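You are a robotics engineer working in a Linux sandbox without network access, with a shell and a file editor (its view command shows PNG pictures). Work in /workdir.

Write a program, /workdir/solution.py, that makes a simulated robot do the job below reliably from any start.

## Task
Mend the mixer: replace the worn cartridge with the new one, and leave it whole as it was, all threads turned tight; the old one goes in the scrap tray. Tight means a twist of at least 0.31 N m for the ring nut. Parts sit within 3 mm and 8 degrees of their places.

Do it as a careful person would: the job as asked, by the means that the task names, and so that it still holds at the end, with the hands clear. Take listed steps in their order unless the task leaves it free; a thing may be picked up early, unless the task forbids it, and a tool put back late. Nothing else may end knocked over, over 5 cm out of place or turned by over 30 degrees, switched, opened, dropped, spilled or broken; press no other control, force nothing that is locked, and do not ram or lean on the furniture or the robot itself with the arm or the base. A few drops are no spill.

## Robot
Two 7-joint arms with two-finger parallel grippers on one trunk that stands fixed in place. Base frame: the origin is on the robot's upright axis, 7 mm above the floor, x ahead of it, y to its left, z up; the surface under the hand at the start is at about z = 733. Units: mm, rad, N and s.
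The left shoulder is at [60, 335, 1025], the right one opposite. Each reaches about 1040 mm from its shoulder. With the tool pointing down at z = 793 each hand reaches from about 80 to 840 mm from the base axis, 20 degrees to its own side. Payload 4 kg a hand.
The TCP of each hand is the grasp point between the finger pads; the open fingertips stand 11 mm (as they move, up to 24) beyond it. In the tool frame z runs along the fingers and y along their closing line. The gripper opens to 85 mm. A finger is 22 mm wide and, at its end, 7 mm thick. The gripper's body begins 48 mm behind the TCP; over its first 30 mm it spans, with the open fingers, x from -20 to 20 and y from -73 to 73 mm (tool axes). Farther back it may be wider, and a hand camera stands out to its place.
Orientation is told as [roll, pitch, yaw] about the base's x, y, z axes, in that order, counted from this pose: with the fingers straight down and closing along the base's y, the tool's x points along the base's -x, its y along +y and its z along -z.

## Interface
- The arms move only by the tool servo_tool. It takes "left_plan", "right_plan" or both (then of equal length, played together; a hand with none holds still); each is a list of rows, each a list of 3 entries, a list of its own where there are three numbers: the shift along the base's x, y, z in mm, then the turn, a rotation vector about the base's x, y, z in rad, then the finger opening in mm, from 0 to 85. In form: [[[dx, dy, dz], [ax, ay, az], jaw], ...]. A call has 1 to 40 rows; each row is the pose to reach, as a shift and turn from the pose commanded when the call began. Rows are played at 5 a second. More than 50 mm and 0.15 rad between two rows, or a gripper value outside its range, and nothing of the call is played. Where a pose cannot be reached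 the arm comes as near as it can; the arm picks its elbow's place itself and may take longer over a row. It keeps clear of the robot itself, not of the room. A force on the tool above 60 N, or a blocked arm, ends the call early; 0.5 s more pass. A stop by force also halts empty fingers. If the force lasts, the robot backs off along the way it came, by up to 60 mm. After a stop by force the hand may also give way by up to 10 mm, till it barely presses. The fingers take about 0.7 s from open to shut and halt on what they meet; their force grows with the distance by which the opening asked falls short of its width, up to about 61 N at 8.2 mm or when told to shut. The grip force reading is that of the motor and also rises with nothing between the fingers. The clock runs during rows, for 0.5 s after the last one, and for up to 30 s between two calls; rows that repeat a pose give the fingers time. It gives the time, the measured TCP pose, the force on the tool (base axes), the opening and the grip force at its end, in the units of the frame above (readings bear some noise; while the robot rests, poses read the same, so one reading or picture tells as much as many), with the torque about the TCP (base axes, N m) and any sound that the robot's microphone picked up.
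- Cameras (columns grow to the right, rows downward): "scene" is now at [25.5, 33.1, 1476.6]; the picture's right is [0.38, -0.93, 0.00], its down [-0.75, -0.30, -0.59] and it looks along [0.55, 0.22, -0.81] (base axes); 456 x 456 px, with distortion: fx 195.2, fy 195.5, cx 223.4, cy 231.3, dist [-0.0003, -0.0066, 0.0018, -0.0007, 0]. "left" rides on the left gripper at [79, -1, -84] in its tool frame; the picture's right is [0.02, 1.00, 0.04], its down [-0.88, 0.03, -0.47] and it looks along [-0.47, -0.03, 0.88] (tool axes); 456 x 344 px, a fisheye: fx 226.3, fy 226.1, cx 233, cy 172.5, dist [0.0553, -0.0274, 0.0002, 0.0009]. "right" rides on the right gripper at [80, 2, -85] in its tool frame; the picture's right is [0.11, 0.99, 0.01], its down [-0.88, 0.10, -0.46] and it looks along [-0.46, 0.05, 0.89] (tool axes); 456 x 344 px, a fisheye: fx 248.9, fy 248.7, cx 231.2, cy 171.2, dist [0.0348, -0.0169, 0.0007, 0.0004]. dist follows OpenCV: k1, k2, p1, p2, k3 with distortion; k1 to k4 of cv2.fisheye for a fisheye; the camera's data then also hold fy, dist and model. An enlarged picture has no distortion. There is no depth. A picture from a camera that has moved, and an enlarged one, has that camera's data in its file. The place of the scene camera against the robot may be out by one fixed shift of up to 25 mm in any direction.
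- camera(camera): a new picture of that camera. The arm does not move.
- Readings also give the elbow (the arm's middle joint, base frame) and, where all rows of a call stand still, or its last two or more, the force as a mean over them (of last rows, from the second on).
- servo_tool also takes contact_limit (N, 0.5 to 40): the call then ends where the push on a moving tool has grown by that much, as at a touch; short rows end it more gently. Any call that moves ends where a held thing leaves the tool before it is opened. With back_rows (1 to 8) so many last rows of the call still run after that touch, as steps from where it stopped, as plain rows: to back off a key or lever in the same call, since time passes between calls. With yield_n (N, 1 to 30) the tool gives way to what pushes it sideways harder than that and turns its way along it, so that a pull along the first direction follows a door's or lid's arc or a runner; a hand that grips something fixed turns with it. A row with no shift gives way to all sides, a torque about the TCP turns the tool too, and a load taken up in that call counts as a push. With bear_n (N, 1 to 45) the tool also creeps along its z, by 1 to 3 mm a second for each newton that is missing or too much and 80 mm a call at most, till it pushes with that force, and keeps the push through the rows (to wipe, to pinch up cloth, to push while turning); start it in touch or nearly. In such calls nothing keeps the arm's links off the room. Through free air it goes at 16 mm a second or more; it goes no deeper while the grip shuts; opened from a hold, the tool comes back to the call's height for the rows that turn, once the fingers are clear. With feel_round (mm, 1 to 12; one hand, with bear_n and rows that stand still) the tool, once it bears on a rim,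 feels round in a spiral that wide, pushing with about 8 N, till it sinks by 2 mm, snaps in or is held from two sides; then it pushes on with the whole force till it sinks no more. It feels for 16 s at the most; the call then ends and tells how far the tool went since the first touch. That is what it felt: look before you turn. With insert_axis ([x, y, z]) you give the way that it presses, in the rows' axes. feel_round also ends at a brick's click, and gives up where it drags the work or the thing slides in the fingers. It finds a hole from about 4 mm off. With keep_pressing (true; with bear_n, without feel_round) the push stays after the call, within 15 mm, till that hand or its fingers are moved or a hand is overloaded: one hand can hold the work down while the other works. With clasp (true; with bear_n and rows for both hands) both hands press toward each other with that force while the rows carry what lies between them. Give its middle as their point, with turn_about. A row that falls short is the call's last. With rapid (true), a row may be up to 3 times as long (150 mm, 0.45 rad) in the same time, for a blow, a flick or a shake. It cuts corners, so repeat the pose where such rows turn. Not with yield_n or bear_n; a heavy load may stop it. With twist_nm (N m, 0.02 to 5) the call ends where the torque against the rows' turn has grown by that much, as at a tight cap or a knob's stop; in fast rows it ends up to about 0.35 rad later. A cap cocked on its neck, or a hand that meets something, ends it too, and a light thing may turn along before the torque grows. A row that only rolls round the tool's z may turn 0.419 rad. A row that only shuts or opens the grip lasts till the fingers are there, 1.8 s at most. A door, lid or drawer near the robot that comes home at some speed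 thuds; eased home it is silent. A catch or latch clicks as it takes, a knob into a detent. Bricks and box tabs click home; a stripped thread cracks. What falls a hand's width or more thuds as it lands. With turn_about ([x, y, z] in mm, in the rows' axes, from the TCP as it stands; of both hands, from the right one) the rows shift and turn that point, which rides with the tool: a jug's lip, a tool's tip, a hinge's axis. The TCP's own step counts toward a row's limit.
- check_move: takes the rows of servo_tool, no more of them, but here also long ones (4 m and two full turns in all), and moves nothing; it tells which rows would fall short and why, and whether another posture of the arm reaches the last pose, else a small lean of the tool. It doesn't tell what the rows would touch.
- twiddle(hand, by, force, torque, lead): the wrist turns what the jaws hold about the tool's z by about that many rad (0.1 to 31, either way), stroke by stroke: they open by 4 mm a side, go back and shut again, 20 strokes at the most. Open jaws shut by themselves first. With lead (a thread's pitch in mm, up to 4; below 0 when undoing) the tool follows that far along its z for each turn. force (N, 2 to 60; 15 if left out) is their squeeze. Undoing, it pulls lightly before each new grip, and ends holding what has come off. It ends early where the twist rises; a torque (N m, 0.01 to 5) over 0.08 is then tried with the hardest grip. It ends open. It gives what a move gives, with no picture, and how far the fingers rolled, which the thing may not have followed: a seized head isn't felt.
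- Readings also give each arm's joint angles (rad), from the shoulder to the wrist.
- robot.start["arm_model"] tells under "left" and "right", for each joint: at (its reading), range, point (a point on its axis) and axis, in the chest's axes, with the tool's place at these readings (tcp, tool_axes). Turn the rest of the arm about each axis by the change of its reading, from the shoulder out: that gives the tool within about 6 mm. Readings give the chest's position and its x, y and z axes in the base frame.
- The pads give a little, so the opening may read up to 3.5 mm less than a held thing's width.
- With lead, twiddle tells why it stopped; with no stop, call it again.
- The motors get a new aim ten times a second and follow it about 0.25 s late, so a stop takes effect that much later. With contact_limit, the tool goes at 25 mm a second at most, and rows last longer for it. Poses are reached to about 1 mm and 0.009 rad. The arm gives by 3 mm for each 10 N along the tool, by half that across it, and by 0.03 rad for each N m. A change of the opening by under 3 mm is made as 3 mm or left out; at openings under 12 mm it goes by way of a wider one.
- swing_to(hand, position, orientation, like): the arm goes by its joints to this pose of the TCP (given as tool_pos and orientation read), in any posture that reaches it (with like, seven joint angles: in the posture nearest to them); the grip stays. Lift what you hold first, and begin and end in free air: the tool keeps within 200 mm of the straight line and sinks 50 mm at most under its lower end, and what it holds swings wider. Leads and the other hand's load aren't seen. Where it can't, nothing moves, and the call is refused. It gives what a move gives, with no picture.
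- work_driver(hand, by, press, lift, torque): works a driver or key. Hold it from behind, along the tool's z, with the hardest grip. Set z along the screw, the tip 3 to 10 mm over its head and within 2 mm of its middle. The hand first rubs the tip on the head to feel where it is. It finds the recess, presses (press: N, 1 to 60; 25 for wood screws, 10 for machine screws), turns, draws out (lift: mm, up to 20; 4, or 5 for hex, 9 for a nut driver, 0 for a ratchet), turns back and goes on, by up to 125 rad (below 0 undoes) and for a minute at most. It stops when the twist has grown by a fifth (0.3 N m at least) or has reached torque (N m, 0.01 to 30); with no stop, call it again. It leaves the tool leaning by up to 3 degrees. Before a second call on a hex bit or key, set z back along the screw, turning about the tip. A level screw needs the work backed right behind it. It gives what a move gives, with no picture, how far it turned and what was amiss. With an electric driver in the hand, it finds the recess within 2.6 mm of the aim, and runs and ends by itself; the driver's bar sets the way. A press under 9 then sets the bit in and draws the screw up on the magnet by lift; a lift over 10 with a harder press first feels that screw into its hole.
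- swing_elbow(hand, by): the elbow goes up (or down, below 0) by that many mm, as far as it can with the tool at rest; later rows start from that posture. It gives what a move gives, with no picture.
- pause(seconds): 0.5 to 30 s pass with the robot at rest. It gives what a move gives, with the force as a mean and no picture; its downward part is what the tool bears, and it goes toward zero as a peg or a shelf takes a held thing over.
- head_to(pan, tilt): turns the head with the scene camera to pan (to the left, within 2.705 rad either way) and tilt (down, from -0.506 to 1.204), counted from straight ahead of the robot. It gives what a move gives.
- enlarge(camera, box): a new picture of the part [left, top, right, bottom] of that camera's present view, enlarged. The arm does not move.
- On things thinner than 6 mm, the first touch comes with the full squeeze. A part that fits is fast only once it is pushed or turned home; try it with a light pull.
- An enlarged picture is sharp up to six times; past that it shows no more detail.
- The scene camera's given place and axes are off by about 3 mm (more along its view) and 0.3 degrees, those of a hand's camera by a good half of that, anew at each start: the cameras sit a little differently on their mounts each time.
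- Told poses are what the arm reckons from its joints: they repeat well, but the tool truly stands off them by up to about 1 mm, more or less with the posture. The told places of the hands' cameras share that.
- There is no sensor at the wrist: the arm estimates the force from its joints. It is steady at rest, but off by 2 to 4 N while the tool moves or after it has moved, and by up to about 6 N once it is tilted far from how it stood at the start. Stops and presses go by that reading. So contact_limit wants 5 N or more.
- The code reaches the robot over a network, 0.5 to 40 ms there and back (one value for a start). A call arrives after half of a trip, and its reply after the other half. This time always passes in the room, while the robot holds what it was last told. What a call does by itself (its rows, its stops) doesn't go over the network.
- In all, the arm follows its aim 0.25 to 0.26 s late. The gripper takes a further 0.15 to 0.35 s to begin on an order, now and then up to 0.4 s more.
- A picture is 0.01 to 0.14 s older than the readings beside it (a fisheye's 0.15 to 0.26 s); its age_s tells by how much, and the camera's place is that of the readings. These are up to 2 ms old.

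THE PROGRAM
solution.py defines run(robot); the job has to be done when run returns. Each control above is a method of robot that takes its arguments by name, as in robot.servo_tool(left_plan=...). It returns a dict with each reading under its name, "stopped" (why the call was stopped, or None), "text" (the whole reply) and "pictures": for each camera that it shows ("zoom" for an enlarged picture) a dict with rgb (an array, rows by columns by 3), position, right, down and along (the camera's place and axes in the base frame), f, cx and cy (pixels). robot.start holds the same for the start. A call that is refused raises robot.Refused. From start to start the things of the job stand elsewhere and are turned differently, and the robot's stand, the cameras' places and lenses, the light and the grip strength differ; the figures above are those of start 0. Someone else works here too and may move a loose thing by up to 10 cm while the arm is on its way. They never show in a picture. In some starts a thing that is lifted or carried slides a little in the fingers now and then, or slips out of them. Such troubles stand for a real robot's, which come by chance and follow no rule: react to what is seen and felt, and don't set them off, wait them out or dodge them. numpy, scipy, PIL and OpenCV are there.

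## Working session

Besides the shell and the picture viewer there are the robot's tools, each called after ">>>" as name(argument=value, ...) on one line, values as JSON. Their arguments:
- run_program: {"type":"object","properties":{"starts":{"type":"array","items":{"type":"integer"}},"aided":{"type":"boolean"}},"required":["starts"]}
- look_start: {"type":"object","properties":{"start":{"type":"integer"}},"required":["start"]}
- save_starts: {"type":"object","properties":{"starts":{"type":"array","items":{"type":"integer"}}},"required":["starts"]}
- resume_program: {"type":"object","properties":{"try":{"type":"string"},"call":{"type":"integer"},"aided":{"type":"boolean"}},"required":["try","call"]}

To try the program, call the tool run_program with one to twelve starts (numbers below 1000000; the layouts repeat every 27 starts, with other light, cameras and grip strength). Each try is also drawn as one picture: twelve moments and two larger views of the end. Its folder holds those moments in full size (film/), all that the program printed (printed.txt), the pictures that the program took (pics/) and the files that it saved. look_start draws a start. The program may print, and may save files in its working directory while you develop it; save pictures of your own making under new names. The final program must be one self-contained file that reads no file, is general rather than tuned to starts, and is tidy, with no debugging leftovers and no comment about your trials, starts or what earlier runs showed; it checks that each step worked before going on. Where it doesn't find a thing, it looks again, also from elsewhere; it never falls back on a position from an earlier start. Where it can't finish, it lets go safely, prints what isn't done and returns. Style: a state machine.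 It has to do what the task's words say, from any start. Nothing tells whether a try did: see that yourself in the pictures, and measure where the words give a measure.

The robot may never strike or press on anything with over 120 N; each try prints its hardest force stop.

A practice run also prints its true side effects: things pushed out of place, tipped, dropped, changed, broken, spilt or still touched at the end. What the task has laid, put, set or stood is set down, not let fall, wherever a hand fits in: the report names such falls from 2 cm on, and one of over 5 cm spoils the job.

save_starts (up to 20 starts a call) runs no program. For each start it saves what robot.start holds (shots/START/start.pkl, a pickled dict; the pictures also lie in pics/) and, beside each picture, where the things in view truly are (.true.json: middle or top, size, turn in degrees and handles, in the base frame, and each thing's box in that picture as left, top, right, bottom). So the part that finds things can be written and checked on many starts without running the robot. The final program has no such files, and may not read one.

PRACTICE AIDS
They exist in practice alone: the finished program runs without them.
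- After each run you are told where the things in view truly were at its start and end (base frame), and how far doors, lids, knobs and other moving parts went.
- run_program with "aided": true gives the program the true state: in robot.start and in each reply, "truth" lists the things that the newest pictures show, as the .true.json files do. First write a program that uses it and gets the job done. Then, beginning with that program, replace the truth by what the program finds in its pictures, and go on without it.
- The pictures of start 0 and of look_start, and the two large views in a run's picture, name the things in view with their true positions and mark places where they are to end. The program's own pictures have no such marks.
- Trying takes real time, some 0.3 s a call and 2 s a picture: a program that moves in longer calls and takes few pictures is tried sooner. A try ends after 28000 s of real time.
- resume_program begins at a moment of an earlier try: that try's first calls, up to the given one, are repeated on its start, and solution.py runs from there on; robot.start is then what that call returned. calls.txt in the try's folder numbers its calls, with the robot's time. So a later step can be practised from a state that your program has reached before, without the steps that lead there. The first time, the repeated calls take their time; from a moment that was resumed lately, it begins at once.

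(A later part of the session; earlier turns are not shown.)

```bash
cd /workdir && ls && wc -l dev/src/*
```

```text
__pycache__
after.py
build.sh
dev
ed.py
lg.sh
mont.py
pics
pulls.py
runs
sb.sh
seg.py
shots
slips.py
solution.py
start0
story.py
tmp
tq.sh
  128 dev/src/a_base.py
  133 dev/src/b_view.py
  260 dev/src/c_solid.py
  146 dev/src/d_things.py
  204 dev/src/e_arm.py
  304 dev/src/f_bench.py
  227 dev/src/g_plan.py
  546 dev/src/h_job.py
 1948 total
```

```bash
cd /workdir && cat dev/src/a_base.py dev/src/b_view.py dev/src/c_solid.py
```

```text
"""Replace the worn cartridge of a mixer tap.

A state machine takes off the lever, stop ring, dome and ring nut, puts the worn cartridge
in the scrap tray, fits the new one and builds the mixer up again. Things are located by
fitting their shapes to the edges in the hand cameras' pictures, and every step is checked
by sight or by feel. Units are mm, rad, N and N m; a pose is a 4 x 4 matrix.
"""
import math
from collections import deque
from contextlib import suppress
from dataclasses import dataclass, replace
from enum import Enum, auto
from functools import cached_property, lru_cache
from itertools import combinations, islice
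from operator import itemgetter

import cv2
import numpy as np
from scipy import ndimage
from scipy.spatial.transform import Rotation

UP = np.array([0.0, 0.0, 1.0])
TURNS = np.arange(-11, 13) * math.pi / 12
first = itemgetter(0)


class Setback(Exception):
    """A step did not work; it is worth looking again and retrying."""


# ---------------------------------------------------------------- poses

def frame(axes=np.eye(3), origin=(0, 0, 0)):
    pose = np.eye(4)
    pose[:3, :3], pose[:3, 3] = axes, origin
    return pose


def shift(x=0.0, y=0.0, z=0.0):
    return frame(origin=(x, y, z))


def turn(x=0.0, y=0.0, z=0.0):
    return frame(Rotation.from_rotvec([x, y, z]).as_matrix())


def inv(pose):
    return np.linalg.inv(pose)


def apply(pose, points):
    return np.asarray(points, float) @ pose[:3, :3].T + pose[:3, 3]


def norm(vectors):
    return np.linalg.norm(vectors, axis=-1)


def unit(vectors):
    return vectors / (norm(vectors)[..., None] + 1e-12)


def wrap(angle):
    return (angle + math.pi) % math.tau - math.pi


def turn_between(a, b):
    """Rotation vector, in base axes, that takes pose a's axes to pose b's."""
    return Rotation.from_matrix(b[:3, :3] @ a[:3, :3].T).as_rotvec()


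def between(a, b, share):
    """The pose that share of the straight way from a to b."""
    axes = (turn(*turn_between(a, b) * share) @ a)[:3, :3]
    return frame(axes, a[:3, 3] + (b[:3, 3] - a[:3, 3]) * share)


def apart(a, b):
    """Distance and angle between two poses."""
    return norm(a[:3, 3] - b[:3, 3]), norm(turn_between(a, b))


def close(a, b, distance, angle):
    return norm(a[:3, 3] - b[:3, 3]) < distance and norm(turn_between(a, b)) < angle


def heading(pose):
    """How far a pose is turned about the vertical, judged by its y axis."""
    return math.atan2(-pose[0, 1], pose[1, 1])


def upright(position, yaw=0.0):
    return shift(*position) @ turn(z=yaw)


def turn_about(centre, angle):
    """The motion that turns things about the vertical through the centre."""
    return upright(centre, angle) @ shift(*-centre)


def tilt(pose):
    return math.acos(np.clip(pose[2, 2], -1, 1))


def tool_pose(position, yaw=0.0, lean=0.0):
    """Fingers down; at yaw 0 the camera is on the robot's side, and lean points them away."""
    return upright(position, yaw) @ turn(y=math.pi - lean)


def hanging(tool):
    """The tool pose, tilted the shortest way until the fingers point down."""
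    axis = unit(np.cross(UP, tool[:3, 2]))
    return frame((turn(*axis * (math.pi - tilt(tool))) @ tool)[:3, :3], tool[:3, 3])


def grid(*axes):
    return np.stack(np.meshgrid(*axes, indexing="ij"), -1).reshape(-1, len(axes))


def around(reach, step):
    return np.arange(-round(reach / step), round(reach / step) + 1) * step


def circle(radius, z, count):
    angle = (np.arange(count) + 0.5) * math.tau / count
    return np.stack([radius * np.cos(angle), radius * np.sin(angle), np.full(count, z)], -1)


# ---------------------------------------------------------------- pictures

class View:
    """A picture with its camera's place and lens."""

    BINS = 12

    def __init__(self, picture, correction=np.eye(4), screens=()):
        self.rgb = np.asarray(picture["rgb"], np.float32)
        self.size = np.array(self.rgb.shape[1::-1])
        axes = np.column_stack([picture[key] for key in ("right", "down", "along")])
        self.pose = frame(axes, picture["position"]) @ correction
        self.focal = np.array([picture["f"], picture.get("fy", picture["f"])])
        self.centre = np.array([picture["cx"], picture["cy"]])
        self.dist, self.fisheye = picture.get("dist"), picture.get("model") == "fisheye"
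        self.screens = list(screens)        # bodies that ride with the camera and hide things
        self.table = self.main_colour()

    @property
    def eye(self):
        return self.pose[:3, 3]

    def project(self, points, pose=None):
        x, y, z = np.moveaxis(apply(inv(self.pose if pose is None else pose), points), -1, 0)
        k = self.dist
        if self.fisheye:
            r = np.hypot(x, y) + 1e-9
            t = np.minimum(np.arctan2(r, z), 1.4)
            gain = t * (1 + k[0] * t**2 + k[1] * t**4 + k[2] * t**6 + k[3] * t**8) / r
            u, v = x * gain, y * gain
        else:
            u, v = x / np.maximum(z, 1), y / np.maximum(z, 1)
            if k is not None:
                r2 = np.minimum(u * u + v * v, 4)
                gain = 1 + k[0] * r2 + k[1] * r2**2 + k[4] * r2**3 + 2 * k[2] * v + 2 * k[3] * u
                u, v = u * gain + k[3] * r2, v * gain + k[2] * r2
        return np.stack([u, v], -1) * self.focal + self.centre

    def on_level(self, pixels, z):
        """Where the rays through these pixels of a wide view meet the level z."""
        flat = np.ascontiguousarray((pixels - self.centre) / self.focal)
        flat = cv2.fisheye.undistortPoints(flat[None], np.eye(3), np.array(self.dist, float))[0]
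        rays = np.column_stack([flat, np.ones(len(flat))]) @ self.pose[:3, :3].T
        return self.eye + rays * ((z - self.eye[2]) / np.minimum(rays[:, 2:], -0.01))

    def shows(self, pixels, border=3):
        return np.all((pixels >= border) & (pixels < self.size - 1 - border), -1)

    def lookup(self, pixels):
        """Row and column indices of the nearest pixels."""
        index = np.clip(np.rint(pixels), 0, self.size - 1).astype(int)
        return index[..., 1], index[..., 0]

    def pixels_per_mm(self, point):
        return self.focal[0] / norm(point - self.eye)

    def sample(self, mask, points):
        """Which points are in view and fall on the mask."""
        pixels = self.project(points)
        return mask[self.lookup(pixels)] & self.shows(pixels)

    def cover(self, bodies=()):
        """Mask of the pixels that the hand and these bodies take up."""
        mask = np.zeros(self.rgb.shape[:2], np.uint8)
        for body in [*self.screens, *bodies]:
            for piece in body.pieces():
                pixels = np.rint(self.project(piece.skin())).astype(np.int32)
                cv2.fillConvexPoly(mask, cv2.convexHull(pixels), 1)
        return ndimage.binary_dilation(mask, iterations=2)

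    def main_colour(self):
        """The colour of the table, which fills most of the picture beside the fingers."""
        width, height = self.size
        clear = self.rgb[:height // 2, width // 5:-width // 5] if self.fisheye else self.rgb
        redness = clear[..., 0] / (clear[..., 1] + 1)
        clear = clear[redness <= max(redness.min(), 1.5)]           # the tray does not count
        return np.median(clear[clear.sum(1) >= 0.7 * np.median(clear.sum(1))], 0)

    @cached_property
    def tones(self):
        """Red, green and blue as shares of the table's colour."""
        return np.moveaxis((cv2.GaussianBlur(self.rgb, (0, 0), 1.0) + 3) / (self.table + 3), -1, 0)

    @cached_property
    def bare(self):
        """Mask of the bare table: the largest stretch of its colour that no edge crosses."""
        plain = (self.tones.min(0) > 0.5) & (self.tones.max(0) < 1.2 * self.tones.min(0))
        place, _, nearest = self.edges
        plain[self.lookup(place[np.unique(nearest)])] = False
        label, _ = ndimage.label(ndimage.distance_transform_edt(plain) > 7)
        largest = np.argmax(np.bincount(label.ravel(), minlength=2)[1:]) + 1
        return ndimage.distance_transform_edt(label != largest) < 7

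    @cached_property
    def edges(self):
        """Sub-pixel place and weight of the edge pixels, and per direction the nearest one."""
        red, green, blue = np.moveaxis(self.rgb, -1, 0)
        planes = [cv2.GaussianBlur((red + green + blue) / 3, (0, 0), 1.3),
                  cv2.GaussianBlur((red - green) / 2.5, (0, 0), 1.8),
                  cv2.GaussianBlur((red + green - 2 * blue) / 4.5, (0, 0), 1.8)]
        gx = np.array([cv2.Sobel(plane, -1, 1, 0, scale=1 / 8) for plane in planes])
        gy = np.array([cv2.Sobel(plane, -1, 0, 1, scale=1 / 8) for plane in planes])
        xx, yy, xy = (gx * gx).sum(0), (gy * gy).sum(0), (gx * gy).sum(0)
        strength, angle = np.sqrt(xx + yy), 0.5 * np.arctan2(2 * xy, xx - yy)
        normal = np.dstack([np.cos(angle), np.sin(angle)])
        pixels = np.dstack(np.meshgrid(*map(np.arange, self.size))).astype(np.float32)
        ahead, behind = (cv2.remap(strength, pixels + side * normal, None, cv2.INTER_LINEAR)
                         for side in (1, -1))
        floor = max(2.6 * np.median(strength), 0.6)
        ridge = (strength > floor) & (strength >= ahead) & (strength > behind)
        _, label, stats, _ = cv2.connectedComponentsWithStats(ridge.astype(np.uint8))
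        ridge &= stats[label, cv2.CC_STAT_AREA] >= 8
        offset = 0.5 * (ahead - behind) / np.maximum(2 * strength - ahead - behind, 1e-6)
        place = pixels + normal * np.clip(offset, -0.5, 0.5)[..., None]
        nearest = []
        for k in range(self.BINS):
            alike = ridge & (np.abs(np.sin(angle - k * math.pi / self.BINS)) < 0.33)
            alike[0, 0] = True
            _, rank = cv2.distanceTransformWithLabels(
                (~alike).astype(np.uint8), cv2.DIST_L2, 5, labelType=cv2.DIST_LABEL_PIXEL)
            nearest.append(np.flatnonzero(alike).astype(np.int32)[rank - 1])
        weight = np.clip(strength / (4 * floor), 0.4, 1)
        return place.reshape(-1, 2), weight.ravel(), np.array(nearest)

    def match(self, pixels, normals):
        """The way from each pixel to the nearest edge with that normal, and the edge's weight."""
        place, weight, nearest = self.edges
        angle = np.arctan2(normals[..., 1], normals[..., 0])
        direction = np.rint(angle * self.BINS / math.pi).astype(int) % self.BINS
        index = nearest[(direction, *self.lookup(pixels))]
        return place[index] - pixels, weight[index] * self.shows(pixels)


# ---------------------------------------------------------------- shapes

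class Lathe:
    """A solid of revolution about z, given by its (radius, height) section.

    The section's last corner lies on the axis or deep inside, and shows no rim.
    """

    CELL, PAD = 0.125, 2.0

    def __init__(self, *section):
        self.section = np.array(section, float)

    @cached_property
    def field(self):
        low = self.section.min(0) - self.PAD
        cells = np.ceil((self.section.max(0) + self.PAD - low) / self.CELL).astype(int)
        corners = self.section - [self.PAD, 0] * (self.section[:, :1] == 0)
        inside = np.zeros(cells[::-1], np.uint8)
        cv2.fillPoly(inside, [np.rint((corners - low) / self.CELL).astype(np.int32)], 1)
        signed = ndimage.distance_transform_edt(1 - inside) - ndimage.distance_transform_edt(inside)
        return low, signed.T * self.CELL

    def distance(self, points):
        low, signed = self.field
        r = (np.hypot(points[..., 0], points[..., 1]) - low[0]) / self.CELL
        z = (points[..., 2] - low[1]) / self.CELL
        i, j = np.clip(r, 0, signed.shape[0] - 1), np.clip(z, 0, signed.shape[1] - 1)
        beyond = np.hypot(r - i, z - j) * self.CELL
        return signed[(i + 0.5).astype(int), (j + 0.5).astype(int)] + beyond

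    def edges(self, eye):
        """Points and tangents of the rims, and of the side lines as they appear from the eye."""
        for r, z in filter(first, self.section[:-1]):
            points = circle(r, z, int(12 + 2 * r))
            yield points, np.cross(UP, points) / r
        for (r0, z0), (r1, z1) in zip(self.section, self.section[1:]):
            if z1 - z0 > 3 and np.hypot(*eye[:2]) > r0 + 1:
                half = math.acos(r0 / np.hypot(*eye[:2]))
                for angle in math.atan2(eye[1], eye[0]) + np.array([-half, half]):
                    out = np.array([math.cos(angle), math.sin(angle), 0])
                    yield line(r0 * out + z0 * UP, r1 * out + z1 * UP)


class Prism:
    """A convex outline (anticlockwise) drawn out from low to high along one axis."""

    def __init__(self, outline, low, high, axis=2, sharp=True):
        self.outline, self.low, self.high = np.array(outline, float), low, high
        self.axes = np.roll(np.eye(3), 2 - axis, 0)
        self.sharp = sharp

    def distance(self, points):
        u, v, w = np.moveaxis(points @ self.axes.T, -1, 0)
        result = np.maximum(self.low - w, w - self.high)
        for a, b in zip(self.outline, np.roll(self.outline, -1, 0)):
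            along = unit(b - a)
            result = np.maximum(result, (u - a[0]) * along[1] - (v - a[1]) * along[0])
        return result

    def edges(self, eye):
        following = np.roll(self.outline, -1, 0)
        (du, dv), (u, v) = (following - self.outline).T, (self.axes[:2] @ eye - self.outline).T
        facing = u * dv > v * du
        for a, b, grazed in zip(self.outline, following, facing != np.roll(facing, 1)):
            for w in (self.low, self.high):
                yield line(np.append(a, w) @ self.axes, np.append(b, w) @ self.axes)
            if self.sharp or grazed:
                yield line(np.append(a, self.low) @ self.axes, np.append(a, self.high) @ self.axes)


class Spot:
    """A round mark on a level face."""

    def __init__(self, x, y, z, radius):
        self.centre, self.radius = np.array([x, y, z]), radius

    def distance(self, points):
        return norm(points - self.centre)

    def edges(self, eye):
        rim = circle(1, 0, 20)
        yield self.centre + self.radius * rim, np.cross(UP, rim)


def line(a, b):
    count = max(int(1.8 * math.sqrt(norm(b - a)) - 1), 0)
    points = a + np.outer((np.arange(count) + 0.5) / max(count, 1), b - a)
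    return points, np.tile(unit(b - a), (count, 1))


def box(x, y, z):
    return Prism([(x[0], y[0]), (x[1], y[0]), (x[1], y[1]), (x[0], y[1])], *z)


def bar(x, y, z, radius):
    """A box whose edges along x are rounded."""
    rim = circle(radius, 0, 12)[:, :2]
    centres = np.where(rim > 0, np.array([y[1], z[1]]) - radius, np.array([y[0], z[0]]) + radius)
    return Prism(centres + rim, *x, axis=0, sharp=False)


class Body:
    """A shape (a list of the pieces above) at a pose and a size."""

    def __init__(self, shape, pose, size=1.0):
        self.shape, self.pose, self.size = shape, pose, size

    def moved(self, motion):
        return Body(self.shape, motion @ self.pose, self.size)

    def pieces(self):
        return [Body([piece], self.pose, self.size) for piece in self.shape]

    def distance(self, points):
        local = apply(inv(self.pose), points) / self.size
        return np.min([piece.distance(local) for piece in self.shape], 0) * self.size

    def edges(self, eye):
        eye = apply(inv(self.pose), eye) / self.size
        points, tangents = zip(*(edge for piece in self.shape for edge in piece.edges(eye)))
        return (apply(self.pose, np.concatenate(points) * self.size),
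                np.concatenate(tangents) @ self.pose[:3, :3].T)

    def skin(self):
        return self.edges(self.pose[:3, 3])[0]


def in_sight(points, eye, bodies):
    """Which points can be seen from the eye, by marching along their rays."""
    rays, length = unit(eye - points), norm(eye - points)
    gone, seen = np.full(len(points), 0.7), np.ones(len(points), bool)
    live = np.arange(len(points))
    while len(live) and bodies:
        at = points[live] + rays[live] * gone[live, None]
        free = np.min([body.distance(at) for body in bodies], 0)
        seen[live] = free > -0.2
        gone[live] += np.maximum(free, 0.7 + 0.04 * gone[live])
        live = live[seen[live] & (gone[live] < length[live])]
    return seen


# ---------------------------------------------------------------- fitting shapes to pictures

class Outline:
    """The edges that some bodies show in some views, as one rigid thing with its own frame."""

    def __init__(self, views, bodies, pose, others=()):
        self.pose, self.samples = pose, []
        for view in views:
            points, tangents = map(np.concatenate, zip(*(b.edges(view.eye) for b in bodies)))
            keep = view.shows(view.project(points))
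            keep[keep] = in_sight(points[keep], view.eye, [*bodies, *others, *view.screens])
            points, tangents = points[keep], tangents[keep]
            along = view.project(points + 0.1 * tangents) - view.project(points)
            scale = view.pixels_per_mm(points)
            keep = norm(along) > 0.025 * scale
            if keep.any():
                self.samples.append((view, apply(inv(pose), points[keep]),
                                     unit(along[keep] @ [[0, -1], [1, 0]]), np.median(scale)))
        self.count = sum(len(sample[1]) for sample in self.samples)

    def support(self, tolerance=0.5, moves=np.eye(4)[None]):
        """For each move in the own frame, the share of the outline that lies on picture edges."""
        total = np.zeros(len(moves))
        poses = self.pose @ moves
        for view, points, normals, scale in self.samples:
            moved = points @ poses[:, :3, :3].transpose(0, 2, 1) + poses[:, None, :3, 3]
            pixels = view.project(moved)
            way, weight = view.match(pixels, np.broadcast_to(normals, pixels.shape))
            near = 1 - (norm(way) / max(tolerance * scale, 1.8))**2
            total += (np.sqrt(weight) * np.maximum(near, 0)).sum(1)
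        return total / max(self.count, 30)

    def best_move(self, tolerance, moves):
        """The highest support among these moves, and the move that has it."""
        supports = np.concatenate([self.support(tolerance, batch) for batch
                                   in np.array_split(moves, len(moves) // 100 + 1)])
        return supports.max(), moves[supports.argmax()]

    def settle(self, spread, tolerances, prior):
        """Least-squares shift and turn onto the edges, drawn gently toward the prior."""
        step = np.zeros(6)
        for tolerance in tolerances:
            matrix, vector = np.eye(6), (prior - step) / np.maximum(spread, 1e-9)
            for view, points, normals, scale in self.samples:
                local = apply(step_pose(step), points)
                pixels = view.project(apply(self.pose, local))
                way, weight = view.match(pixels, normals)
                limit = max(tolerance * scale, 2.0)
                weight = weight * (np.maximum(1 - (norm(way) / limit)**2, 0) / limit)**2
                motions = ([np.broadcast_to(axis, local.shape) for axis in np.eye(3)]
                           + [np.cross(axis, local - step[:3]) for axis in np.eye(3)])
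                nudged = view.project(apply(self.pose, local + 1e-3 * np.array(motions)))
                slope = ((nudged - pixels) * normals).sum(-1) * 1e3 * spread[:, None]
                matrix += (slope * weight) @ slope.T
                vector += (slope * weight) @ (way * normals).sum(-1)
            step += np.linalg.solve(matrix, vector) * spread
        return step


def step_pose(step):
    return shift(*step[:3]) @ turn(*step[3:])


def moves(x=(0,), y=(0,), z=(0,), pitch=(0,), yaw=(0,)):
    """Every combination of these shifts and turns, as poses."""
    values = grid(x, y, z, pitch, yaw)
    poses = np.tile(np.eye(4), (len(values), 1, 1))
    poses[:, :3, :3] = Rotation.from_euler("yz", values[:, 3:]).as_matrix()
    poses[:, :3, 3] = values[:, :3]
    return poses


def sightwise(view, pivot, reach):
    """Moves within this reach: close together across the line of sight, wide apart along it."""
    poses = moves(around(reach, 1.2), around(reach, 1.2), around(min(reach, 12), 4))
    eye = apply(inv(pivot), view.eye)
    poses[:, :2, 3] += poses[:, 2:3, 3] * eye[:2] / eye[2]
    return poses


class Fit:
    """The motion that lays some bodies onto the edges in the views, and how well it does.

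    It starts from the best of the moves in search. The spread tells how far each of the
    three shifts and three turns may then be off; 0 fixes it. Both count in the pivot's frame.
    """

    def __init__(self, views, bodies, pivot, spread, search=None, catch=1.5, others=()):
        def outline_at(pose):
            return Outline(views, [body.moved(pose @ inv(pivot)) for body in bodies], pose, others)

        outline, gone = outline_at(pivot), np.zeros(6)
        if search is not None:
            outline = outline_at(pivot @ outline.best_move(catch, search)[1])
        for tolerances in (np.geomspace(catch, 0.8, 8), np.geomspace(0.8, 0.4, 5)):
            step = outline.settle(np.array(spread, float), tolerances, -gone)
            outline, gone = outline_at(outline.pose @ step_pose(step)), gone + step
        self.motion, self.support = outline.pose @ inv(pivot), outline.support()[0]


def likelier(expected, other):
    """Of two fits the expected one, unless the other is clearly better."""
    return other if other.support > expected.support + 0.04 else expected


def best_turn(views, body, others=(), tolerance=0.6):
    """The body's pose, turned about its axis to where its unround pieces fit the views best."""
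    def evidence(pose):
        round_piece, *rest = Body(body.shape, pose, body.size).pieces()
        outline = Outline(views, rest, pose, [round_piece, *others])
        support, nudge = outline.best_move(tolerance, nudges)
        return support * max(outline.count, 30) - 0.3 * outline.count, pose @ nudge

    nudges = moves(yaw=around(0.1, 0.01))
    turns = [body.pose @ turn(z=angle) for angle in np.arange(0, math.tau, 0.2)]
    return max(map(evidence, turns), key=first)[1]
```

```bash
cd /workdir && cat dev/src/d_things.py dev/src/e_arm.py
```

```text
# ---------------------------------------------------------------- the things

# Each shape stands on z = 0 with its round piece first; keys point along x, spout and handle
# against it. The true size differs by some percent and is measured.
MIXER = [
    Lathe((0, 3.3), (28.8, 3.3), (28.8, 10.4), (25.7, 10.4), (25.7, 94.6), (25.1, 95.2),
          (20, 95.2), (20, 103.8), (19.1, 104.7), (18.2, 104.7), (17.3, 103.8), (17.3, 71.2),
          (0, 71.2)),
    box((-59, 59), (-47.4, 47.4), (0, 3.2)),
    bar((-119.7, -20), (-17.1, 17.1), (50, 71), 6)]
CARTRIDGE = [
    Lathe((0, 0), (15.4, 0), (16.7, 1.3), (16.7, 33.9), (16.1, 34.5), (11.45, 34.5),
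          (11.45, 45.9), (10.45, 46.9), (8.6, 46.9), (8.6, 53.6), (7.6, 54.6), (0, 54.6)),
    box((-4.35, 4.35), (-4.35, 4.35), (54.6, 70.4)),
    box((15, 19.4), (-2.5, 2.5), (1.9, 32.6))]
NUT = [Lathe((20.05, 1), (21, 0), (22.25, 0), (22.8, 1), (22.15, 14.2), (12.25, 14.2),
             (12.25, 9.8), (20.05, 9.8))]
DOME = [Lathe((24.15, 0), (25.75, 0), (25.75, 16.3), (22.9, 20.8), (15.2, 20.8), (15.2, 16.3),
              (24.15, 15.5))]
RING = [Lathe((9.9, 0), (13.9, 0), (13.9, 8.25), (9.9, 8.25), (9, 7.3), (9, 0.9), (9.9, 0))]
LEVER = [
    Lathe((23, 0), (25.7, 0), (25.7, 27.3), (22.95, 30.6), (0, 30.6), (0, 20), (23, 20)),
    bar((-86.7, -22), (-11.3, 11.3), (23.4, 29.1), 1.7),
    Spot(-13.3, 3.8, 30.6, 2.4), Spot(-13.3, -3.8, 30.6, 2.4)]


def tray_shape(length, width, height=30, wall=7):
    x, y = length / 2, width / 2
    return [box((-x, x), (-y, y), (0, 4)),
            box((-x, wall - x), (-y, y), (0, height)), box((x - wall, x), (-y, y), (0, height)),
            box((-x, x), (-y, wall - y), (0, height)), box((-x, x), (y - wall, y), (0, height))]


def is_black(red, green, blue):
    return np.maximum(red, green) < 0.42


def is_red(red, green, blue):
    return (red > 1.45 * green) & (red > 1.5 * blue) & (red > 0.3)


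def is_brass(red, green, blue):
    return (green > 1.6 * blue) & (red < 1.8 * green)


def is_blue(red, green, blue):
    return (blue > 1.8 * red) & (blue > 1.3 * green) & (blue > 0.4)


def is_tan(red, green, blue):
    warm = (1.15 * blue < red) & (red < np.minimum(2 * blue, 1.4 * green))
    return warm & (abs(green - 0.55) < 0.3)


FALLEN = 0.8                        # the tilt beyond which a part no longer counts as standing


class Place(Enum):
    MIXER = "on the mixer"
    TABLE = "on the table"
    TRAY = "in the scrap tray"
    HAND = "in the hand"
    UNKNOWN = "not found"


@dataclass(eq=False)
class Part:
    name: str
    shape: list
    colour: object
    seat: float                     # height of its underside on the mixer
    hold: float                     # height over its underside at which it is gripped
    waist: float                    # its width there
    foot: float                     # height over its underside at which it is gripped if fallen
    lift: float                     # the rise that takes it clear of the mixer
    snug: float                     # the last stretch to its seat, over which it may resist
    tug: float                      # the pull that may be needed to get it off
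    push: float = 12.0              # the push with which it is put on
    sag: float = 0.0                # its tilt on the mixer
    place: Place = Place.MIXER
    pose: object = None

    @property
    def keyed(self):
        return len(self.shape) > 1

    @property
    def radius(self):
        return self.shape[0].section[:, 0].max()

    @property
    def middle(self):
        return self.shape[0].section[:, 1].max() / 2

    @property
    def fallen(self):
        return self.pose is not None and tilt(self.pose) > FALLEN

    @property
    def width(self):
        return 2 * self.radius if self.fallen else self.waist


# ---------------------------------------------------------------- the hand

PAD_CORNER = 4.8


def fingertip(gap):
    """How far the fingertips stand beyond the TCP at this opening."""
    return math.sqrt(57.15**2 - (gap / 2 - 5.3)**2) - 32.2


def pad_shape(gap):
    tip, face = fingertip(gap), gap / 2 + 0.27
    corner = [(tip - PAD_CORNER * (1 - math.sin(a)), PAD_CORNER * (1 - math.cos(a)) - 11)
              for a in np.linspace(0, math.pi / 2, 5)]
    side = [(tip - 37.5, -11), *corner]
    outline = side + [(z, -x) for z, x in reversed(side)]
    return [Prism(outline, *sorted([sign * (face + inner), sign * (face + outer)]), 1, False)
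            for sign in (-1, 1) for inner, outer in ((0, 1.57), (1.57, 6.62))]


@lru_cache(maxsize=None)
def gripper_shape(gap):
    tip, face = fingertip(gap), gap / 2
    shape = [box((-20, 20), (-45, 45), (-105, -48))]
    for sign in (-1, 1):
        for half, across, along in (
                (11, (face, face + 7), (tip - 38, tip)),
                (11, (face + 7, face + 14), (tip - 43, tip - 7)),
                (20, (face, face + 31), (-60, tip - 41)),
                (20, (20, 65 + gap / 8), (-98, -55))):
            shape.append(box((-half, half), sorted(sign * np.array(across)), along))
    return shape


@lru_cache(maxsize=None)
def hand_skin(gap):
    """Points on the gripper, wrist and camera, in the tool's frame."""
    rest = [Lathe((0, -200), (46, -200), (46, -150), (40, -100), (0, -100)),
            box((-53, -30), (-15, 15), (-127, -85)), box((66, 101), (-14, 14), (-121, -80)),
            box((35, 80), (-46, 46), (-175, -140))]
    return Body(gripper_shape(gap) + rest, np.eye(4)).skin()[::2]


class Arm:
    """One arm with its gripper and camera."""

    WRIST = 309.5                   # from the TCP back to the wrist
    REACH = 728.0                   # from the shoulder to the wrist
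    SPIN = 2.45                     # of the hand, either way from where its camera faces outward
    TOUCH = 6.0

    def __init__(self, robot, side):
        self.robot, self.side = robot, side
        self.outward = 1 if side == "left" else -1
        self.shoulder = np.array([60.0, 330.0 * self.outward, 1025.0])
        self.jaw = 85.0
        self.idle_twists = deque(maxlen=12)
        self.heard = ""
        self.read(robot.start)
        self.aim = self.pose
        self.lens = View(robot.start["pictures"][side])
        self.mount = inv(self.pose) @ self.lens.pose
        self.correction = np.eye(4)
        self.table_colours = []     # in the enlarged pictures, which have a cast of their own
        self.resting = False
        self.refused = []           # goals that the arm turned out not to reach

    def read(self, reply):
        axes = Rotation.from_euler("xyz", reply[f"{self.side}_orientation"]).as_matrix()
        self.pose = frame(axes, reply[f"{self.side}_tool_pos"]) @ turn(y=math.pi)
        self.joints = reply[f"{self.side}_joint angles"]
        self.gap = min(reply[f"{self.side}_finger_gap"], 85.0)
        self.force = reply[f"{self.side}_wrist_force"]
        self.heard += str(reply.get("heard", ""))
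        twist = reply[f"{self.side}_torque"][2]
        if self.jaw > 0:
            self.idle_twists.append(twist)
        self.twist = twist - np.mean(self.idle_twists)

    # where the hand can be

    def pose_at(self, joints):
        model = self.robot.start["arm_model"][self.side]
        pose = shift(*self.robot.start["chest position"])
        for point, axis, at, angle in zip(model["point"], model["axis"], model["at"], joints):
            pose = pose @ shift(*point) @ turn(*np.multiply(axis, angle - at)) @ inv(shift(*point))
        return pose @ frame(np.transpose(model["tool_axes"]), model["tcp"])

    @property
    def contorted(self):
        return (abs(self.joints[4]) > 1.7 or self.joints[5] < 0.1
                or abs(self.spin(self.pose)) > self.SPIN + 0.1)

    def to_wrist(self, pose):
        return pose[:3, 3] - self.WRIST * pose[:3, 2] - self.shoulder

    def bearing(self, pose):
        x, y, _ = self.to_wrist(pose)
        return math.atan2(y, x)

    def spin(self, pose):
        return wrap(heading(pose) - self.bearing(pose) - math.pi)

    def reaches(self, pose):
        wrist = self.to_wrist(pose)
        return (norm(wrist) <= self.REACH and norm(wrist[:2]) > 280
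                and abs(self.spin(pose)) <= self.SPIN
                and not any(close(pose, goal, 30, 0.2) for goal in self.refused))

    def strength(self, pose):
        """The upward pull that the shoulder's motor has left over from the arm's own weight."""
        out = norm(pose[:2, 3] - self.shoulder[:2])
        return (37500 - 28 * norm(self.to_wrist(pose)[:2])) / out - 13.5

    def drawn_in(self, pose):
        """The pose, moved level toward the shoulder as far as the arm's length demands."""
        x, y, z = self.to_wrist(pose)
        share = min(math.sqrt(max(self.REACH**2 - z**2, 0)) / math.hypot(x, y) - 1, 0)
        return shift(x * share, y * share) @ pose

    def route(self, goal, height):
        """Corners of the way up to that height, across, and down to the goal."""
        start, end = (self.drawn_in(shift(z=height - pose[2, 3]) @ pose)
                      for pose in (self.aim, goal))
        swing = self.spin(end) + self.bearing(end) - self.spin(start) - self.bearing(start)
        halfway = tool_pose((start[:3, 3] + end[:3, 3]) / 2, heading(start) + swing / 2)
        return [start] + [self.drawn_in(halfway)] * (abs(swing) > 2.6) + [end, goal]

    # moving

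    def row(self, pose):
        return [(pose[:3, 3] - self.aim[:3, 3]).tolist(), turn_between(self.aim, pose).tolist(),
                float(self.jaw)]

    def servo(self, rows, goal, **options):
        """Plays the rows, which end at the goal. Returns why they stopped early, or None."""
        reply = self.robot.servo_tool(**{f"{self.side}_plan": rows}, **options)
        self.read(reply)
        self.aim = self.pose if reply["stopped"] else goal
        return reply["stopped"]

    def slide(self, goal, step, **options):
        """Goes straight to the goal at an even pace, for moves in touch with something."""
        distance, angle = apart(self.aim, goal)
        count = min(math.ceil(max(distance / step, angle / 0.1, 1)), 40)
        rows = [self.row(between(self.aim, goal, (k + 1) / count)) for k in range(count)]
        return self.servo(rows, goal, **options)

    def move(self, goal):
        """Goes straight to the goal through free air, easing in and out."""
        distance, angle = apart(self.aim, goal)
        count = min(math.ceil(max(distance / 26, math.sqrt(distance) / 2, angle / 0.095, 1)), 39)
        shares = np.minimum(np.arange(1, count + 2) / count, 1)
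        rows = [self.row(between(self.aim, goal, s * s * (3 - 2 * s))) for s in shares]
        stopped = self.servo(rows, goal)
        distance, angle = apart(self.pose, goal)
        # The commanded pose is not told; it is the mean about which the measured ones scatter.
        self.aim = between(self.aim, self.pose, 0.5 if distance < 1.5 else 1)
        if stopped or distance > 8 or angle > 0.08:
            raise Setback(stopped or "the hand fell short of its goal")

    def can_follow(self, corners):
        rows = [self.row(between(a, b, share)) for a, b in zip([self.aim, *corners], corners)
                for share in np.linspace(0.2, 1, 5)]
        for before, row in zip(rows, rows[1:]):
            if norm(np.subtract(row[1], before[1])) > math.pi:      # past half a turn
                row[1] = (row[1] - math.tau * unit(np.array(row[1]))).tolist()
        return "fall short" not in self.robot.check_move(**{f"{self.side}_plan": rows})["text"]

    def revolve(self, centre, angle, rise=0.0, step=0.14, rest=0, **options):
        """Turns the hand about the vertical through the centre."""
        count = math.ceil(abs(angle) / step)
        shares = np.minimum(np.arange(1, count + rest + 1) / count, 1).tolist()
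        rows = [[[0, 0, rise * s], [0, 0, angle * s], float(self.jaw)] for s in shares]
        goal = shift(z=rise) @ turn_about(centre, angle) @ self.aim
        return self.servo(rows, goal, turn_about=(centre - self.aim[:3, 3]).tolist(), **options)

    def set_jaw(self, opening):
        self.jaw = min(opening, 85.0)
        self.servo([self.row(self.aim)] * 2, self.aim)

    def lower_elbow(self):
        """With the elbow out to the side, less of a pull falls on the shoulder's motor."""
        self.read(self.robot.swing_elbow(hand=self.side, by=-70))

    def bear_down(self, force, floor):
        """Pushes down step by step, giving way sideways, up to that force, height or a snap."""
        for _ in range(30):
            x, y, z = self.force
            if z > force or self.pose[2, 3] < floor or "snap" in self.heard:
                break
            goal = shift(0.2 * x, 0.2 * y, -min(5, 1 + 0.6 * (force - z))) @ self.aim
            if self.servo([self.row(between(self.aim, goal, s)) for s in (0.5, 1, 1)], goal):
                break
        self.slide(frame(self.aim[:3, :3], self.pose[:3, 3]), 8)

    def swing(self, joints):
        goal = self.pose_at(joints) @ turn(y=math.pi)
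        angles = Rotation.from_matrix(goal[:3, :3]).as_euler("xyz")
        self.read(self.robot.swing_to(hand=self.side, position=goal[:3, 3].tolist(),
                                      orientation=angles.tolist(), like=joints.tolist()))
        self.aim = self.pose

    def rest(self):
        """Swings to the arm's own side with the elbow up, in as few stages as it can."""
        posture = [-0.5, 0.3, 0, 1.38, 0, 1.46, math.copysign(1.7, self.joints[6])]
        for stages in (1, 3, 7):
            with suppress(self.robot.Refused):
                for joints in np.linspace(self.joints, posture, stages + 1)[1:]:
                    self.swing(joints)
                self.resting = True
                return
        raise Setback(f"the {self.side} arm finds no way to its side")

    # looking

    def screens(self):
        return [Body(gripper_shape(round(self.gap)), self.pose)]

    def view(self):
        picture = self.robot.camera(camera=self.side)["pictures"][self.side]
        return View(picture, self.correction, self.screens())

    def zoom(self, point, radius):
        camera = self.pose @ self.mount @ self.correction
        half = int(np.clip(self.lens.focal[0] * radius / norm(point - camera[:3, 3]), 38, 170))
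        x, y = np.clip(self.lens.project(point, camera), half, self.lens.size - half).astype(int)
        reply = self.robot.enlarge(
            camera=self.side, box=[int(x - half), int(y - half), int(x + half), int(y + half)])
        view = View(reply["pictures"]["zoom"], self.correction, self.screens())
        self.table_colours.append(view.table)
        view.table = np.median(self.table_colours, 0)
        return view

    def calibrate(self):
        """Corrects the camera's given place by where it sees the open finger pads."""
        views = [self.zoom(apply(self.pose, (3, y, -6)), 27) for y in (-44, 44)]
        for view in views:
            view.screens = []
        self.table_colours.clear()
        camera = views[0].pose
        fit = Fit(views, [Body(pad_shape(85), self.pose)], frame(self.pose[:3, :3], camera[:3, 3]),
                  [3, 3, 3, 0.003, 0.003, 0.003], moves(around(6, 1), around(5, 1), around(7, 1)))
        if fit.support > 0.5:
            self.correction = self.correction @ inv(camera) @ inv(fit.motion) @ camera
```

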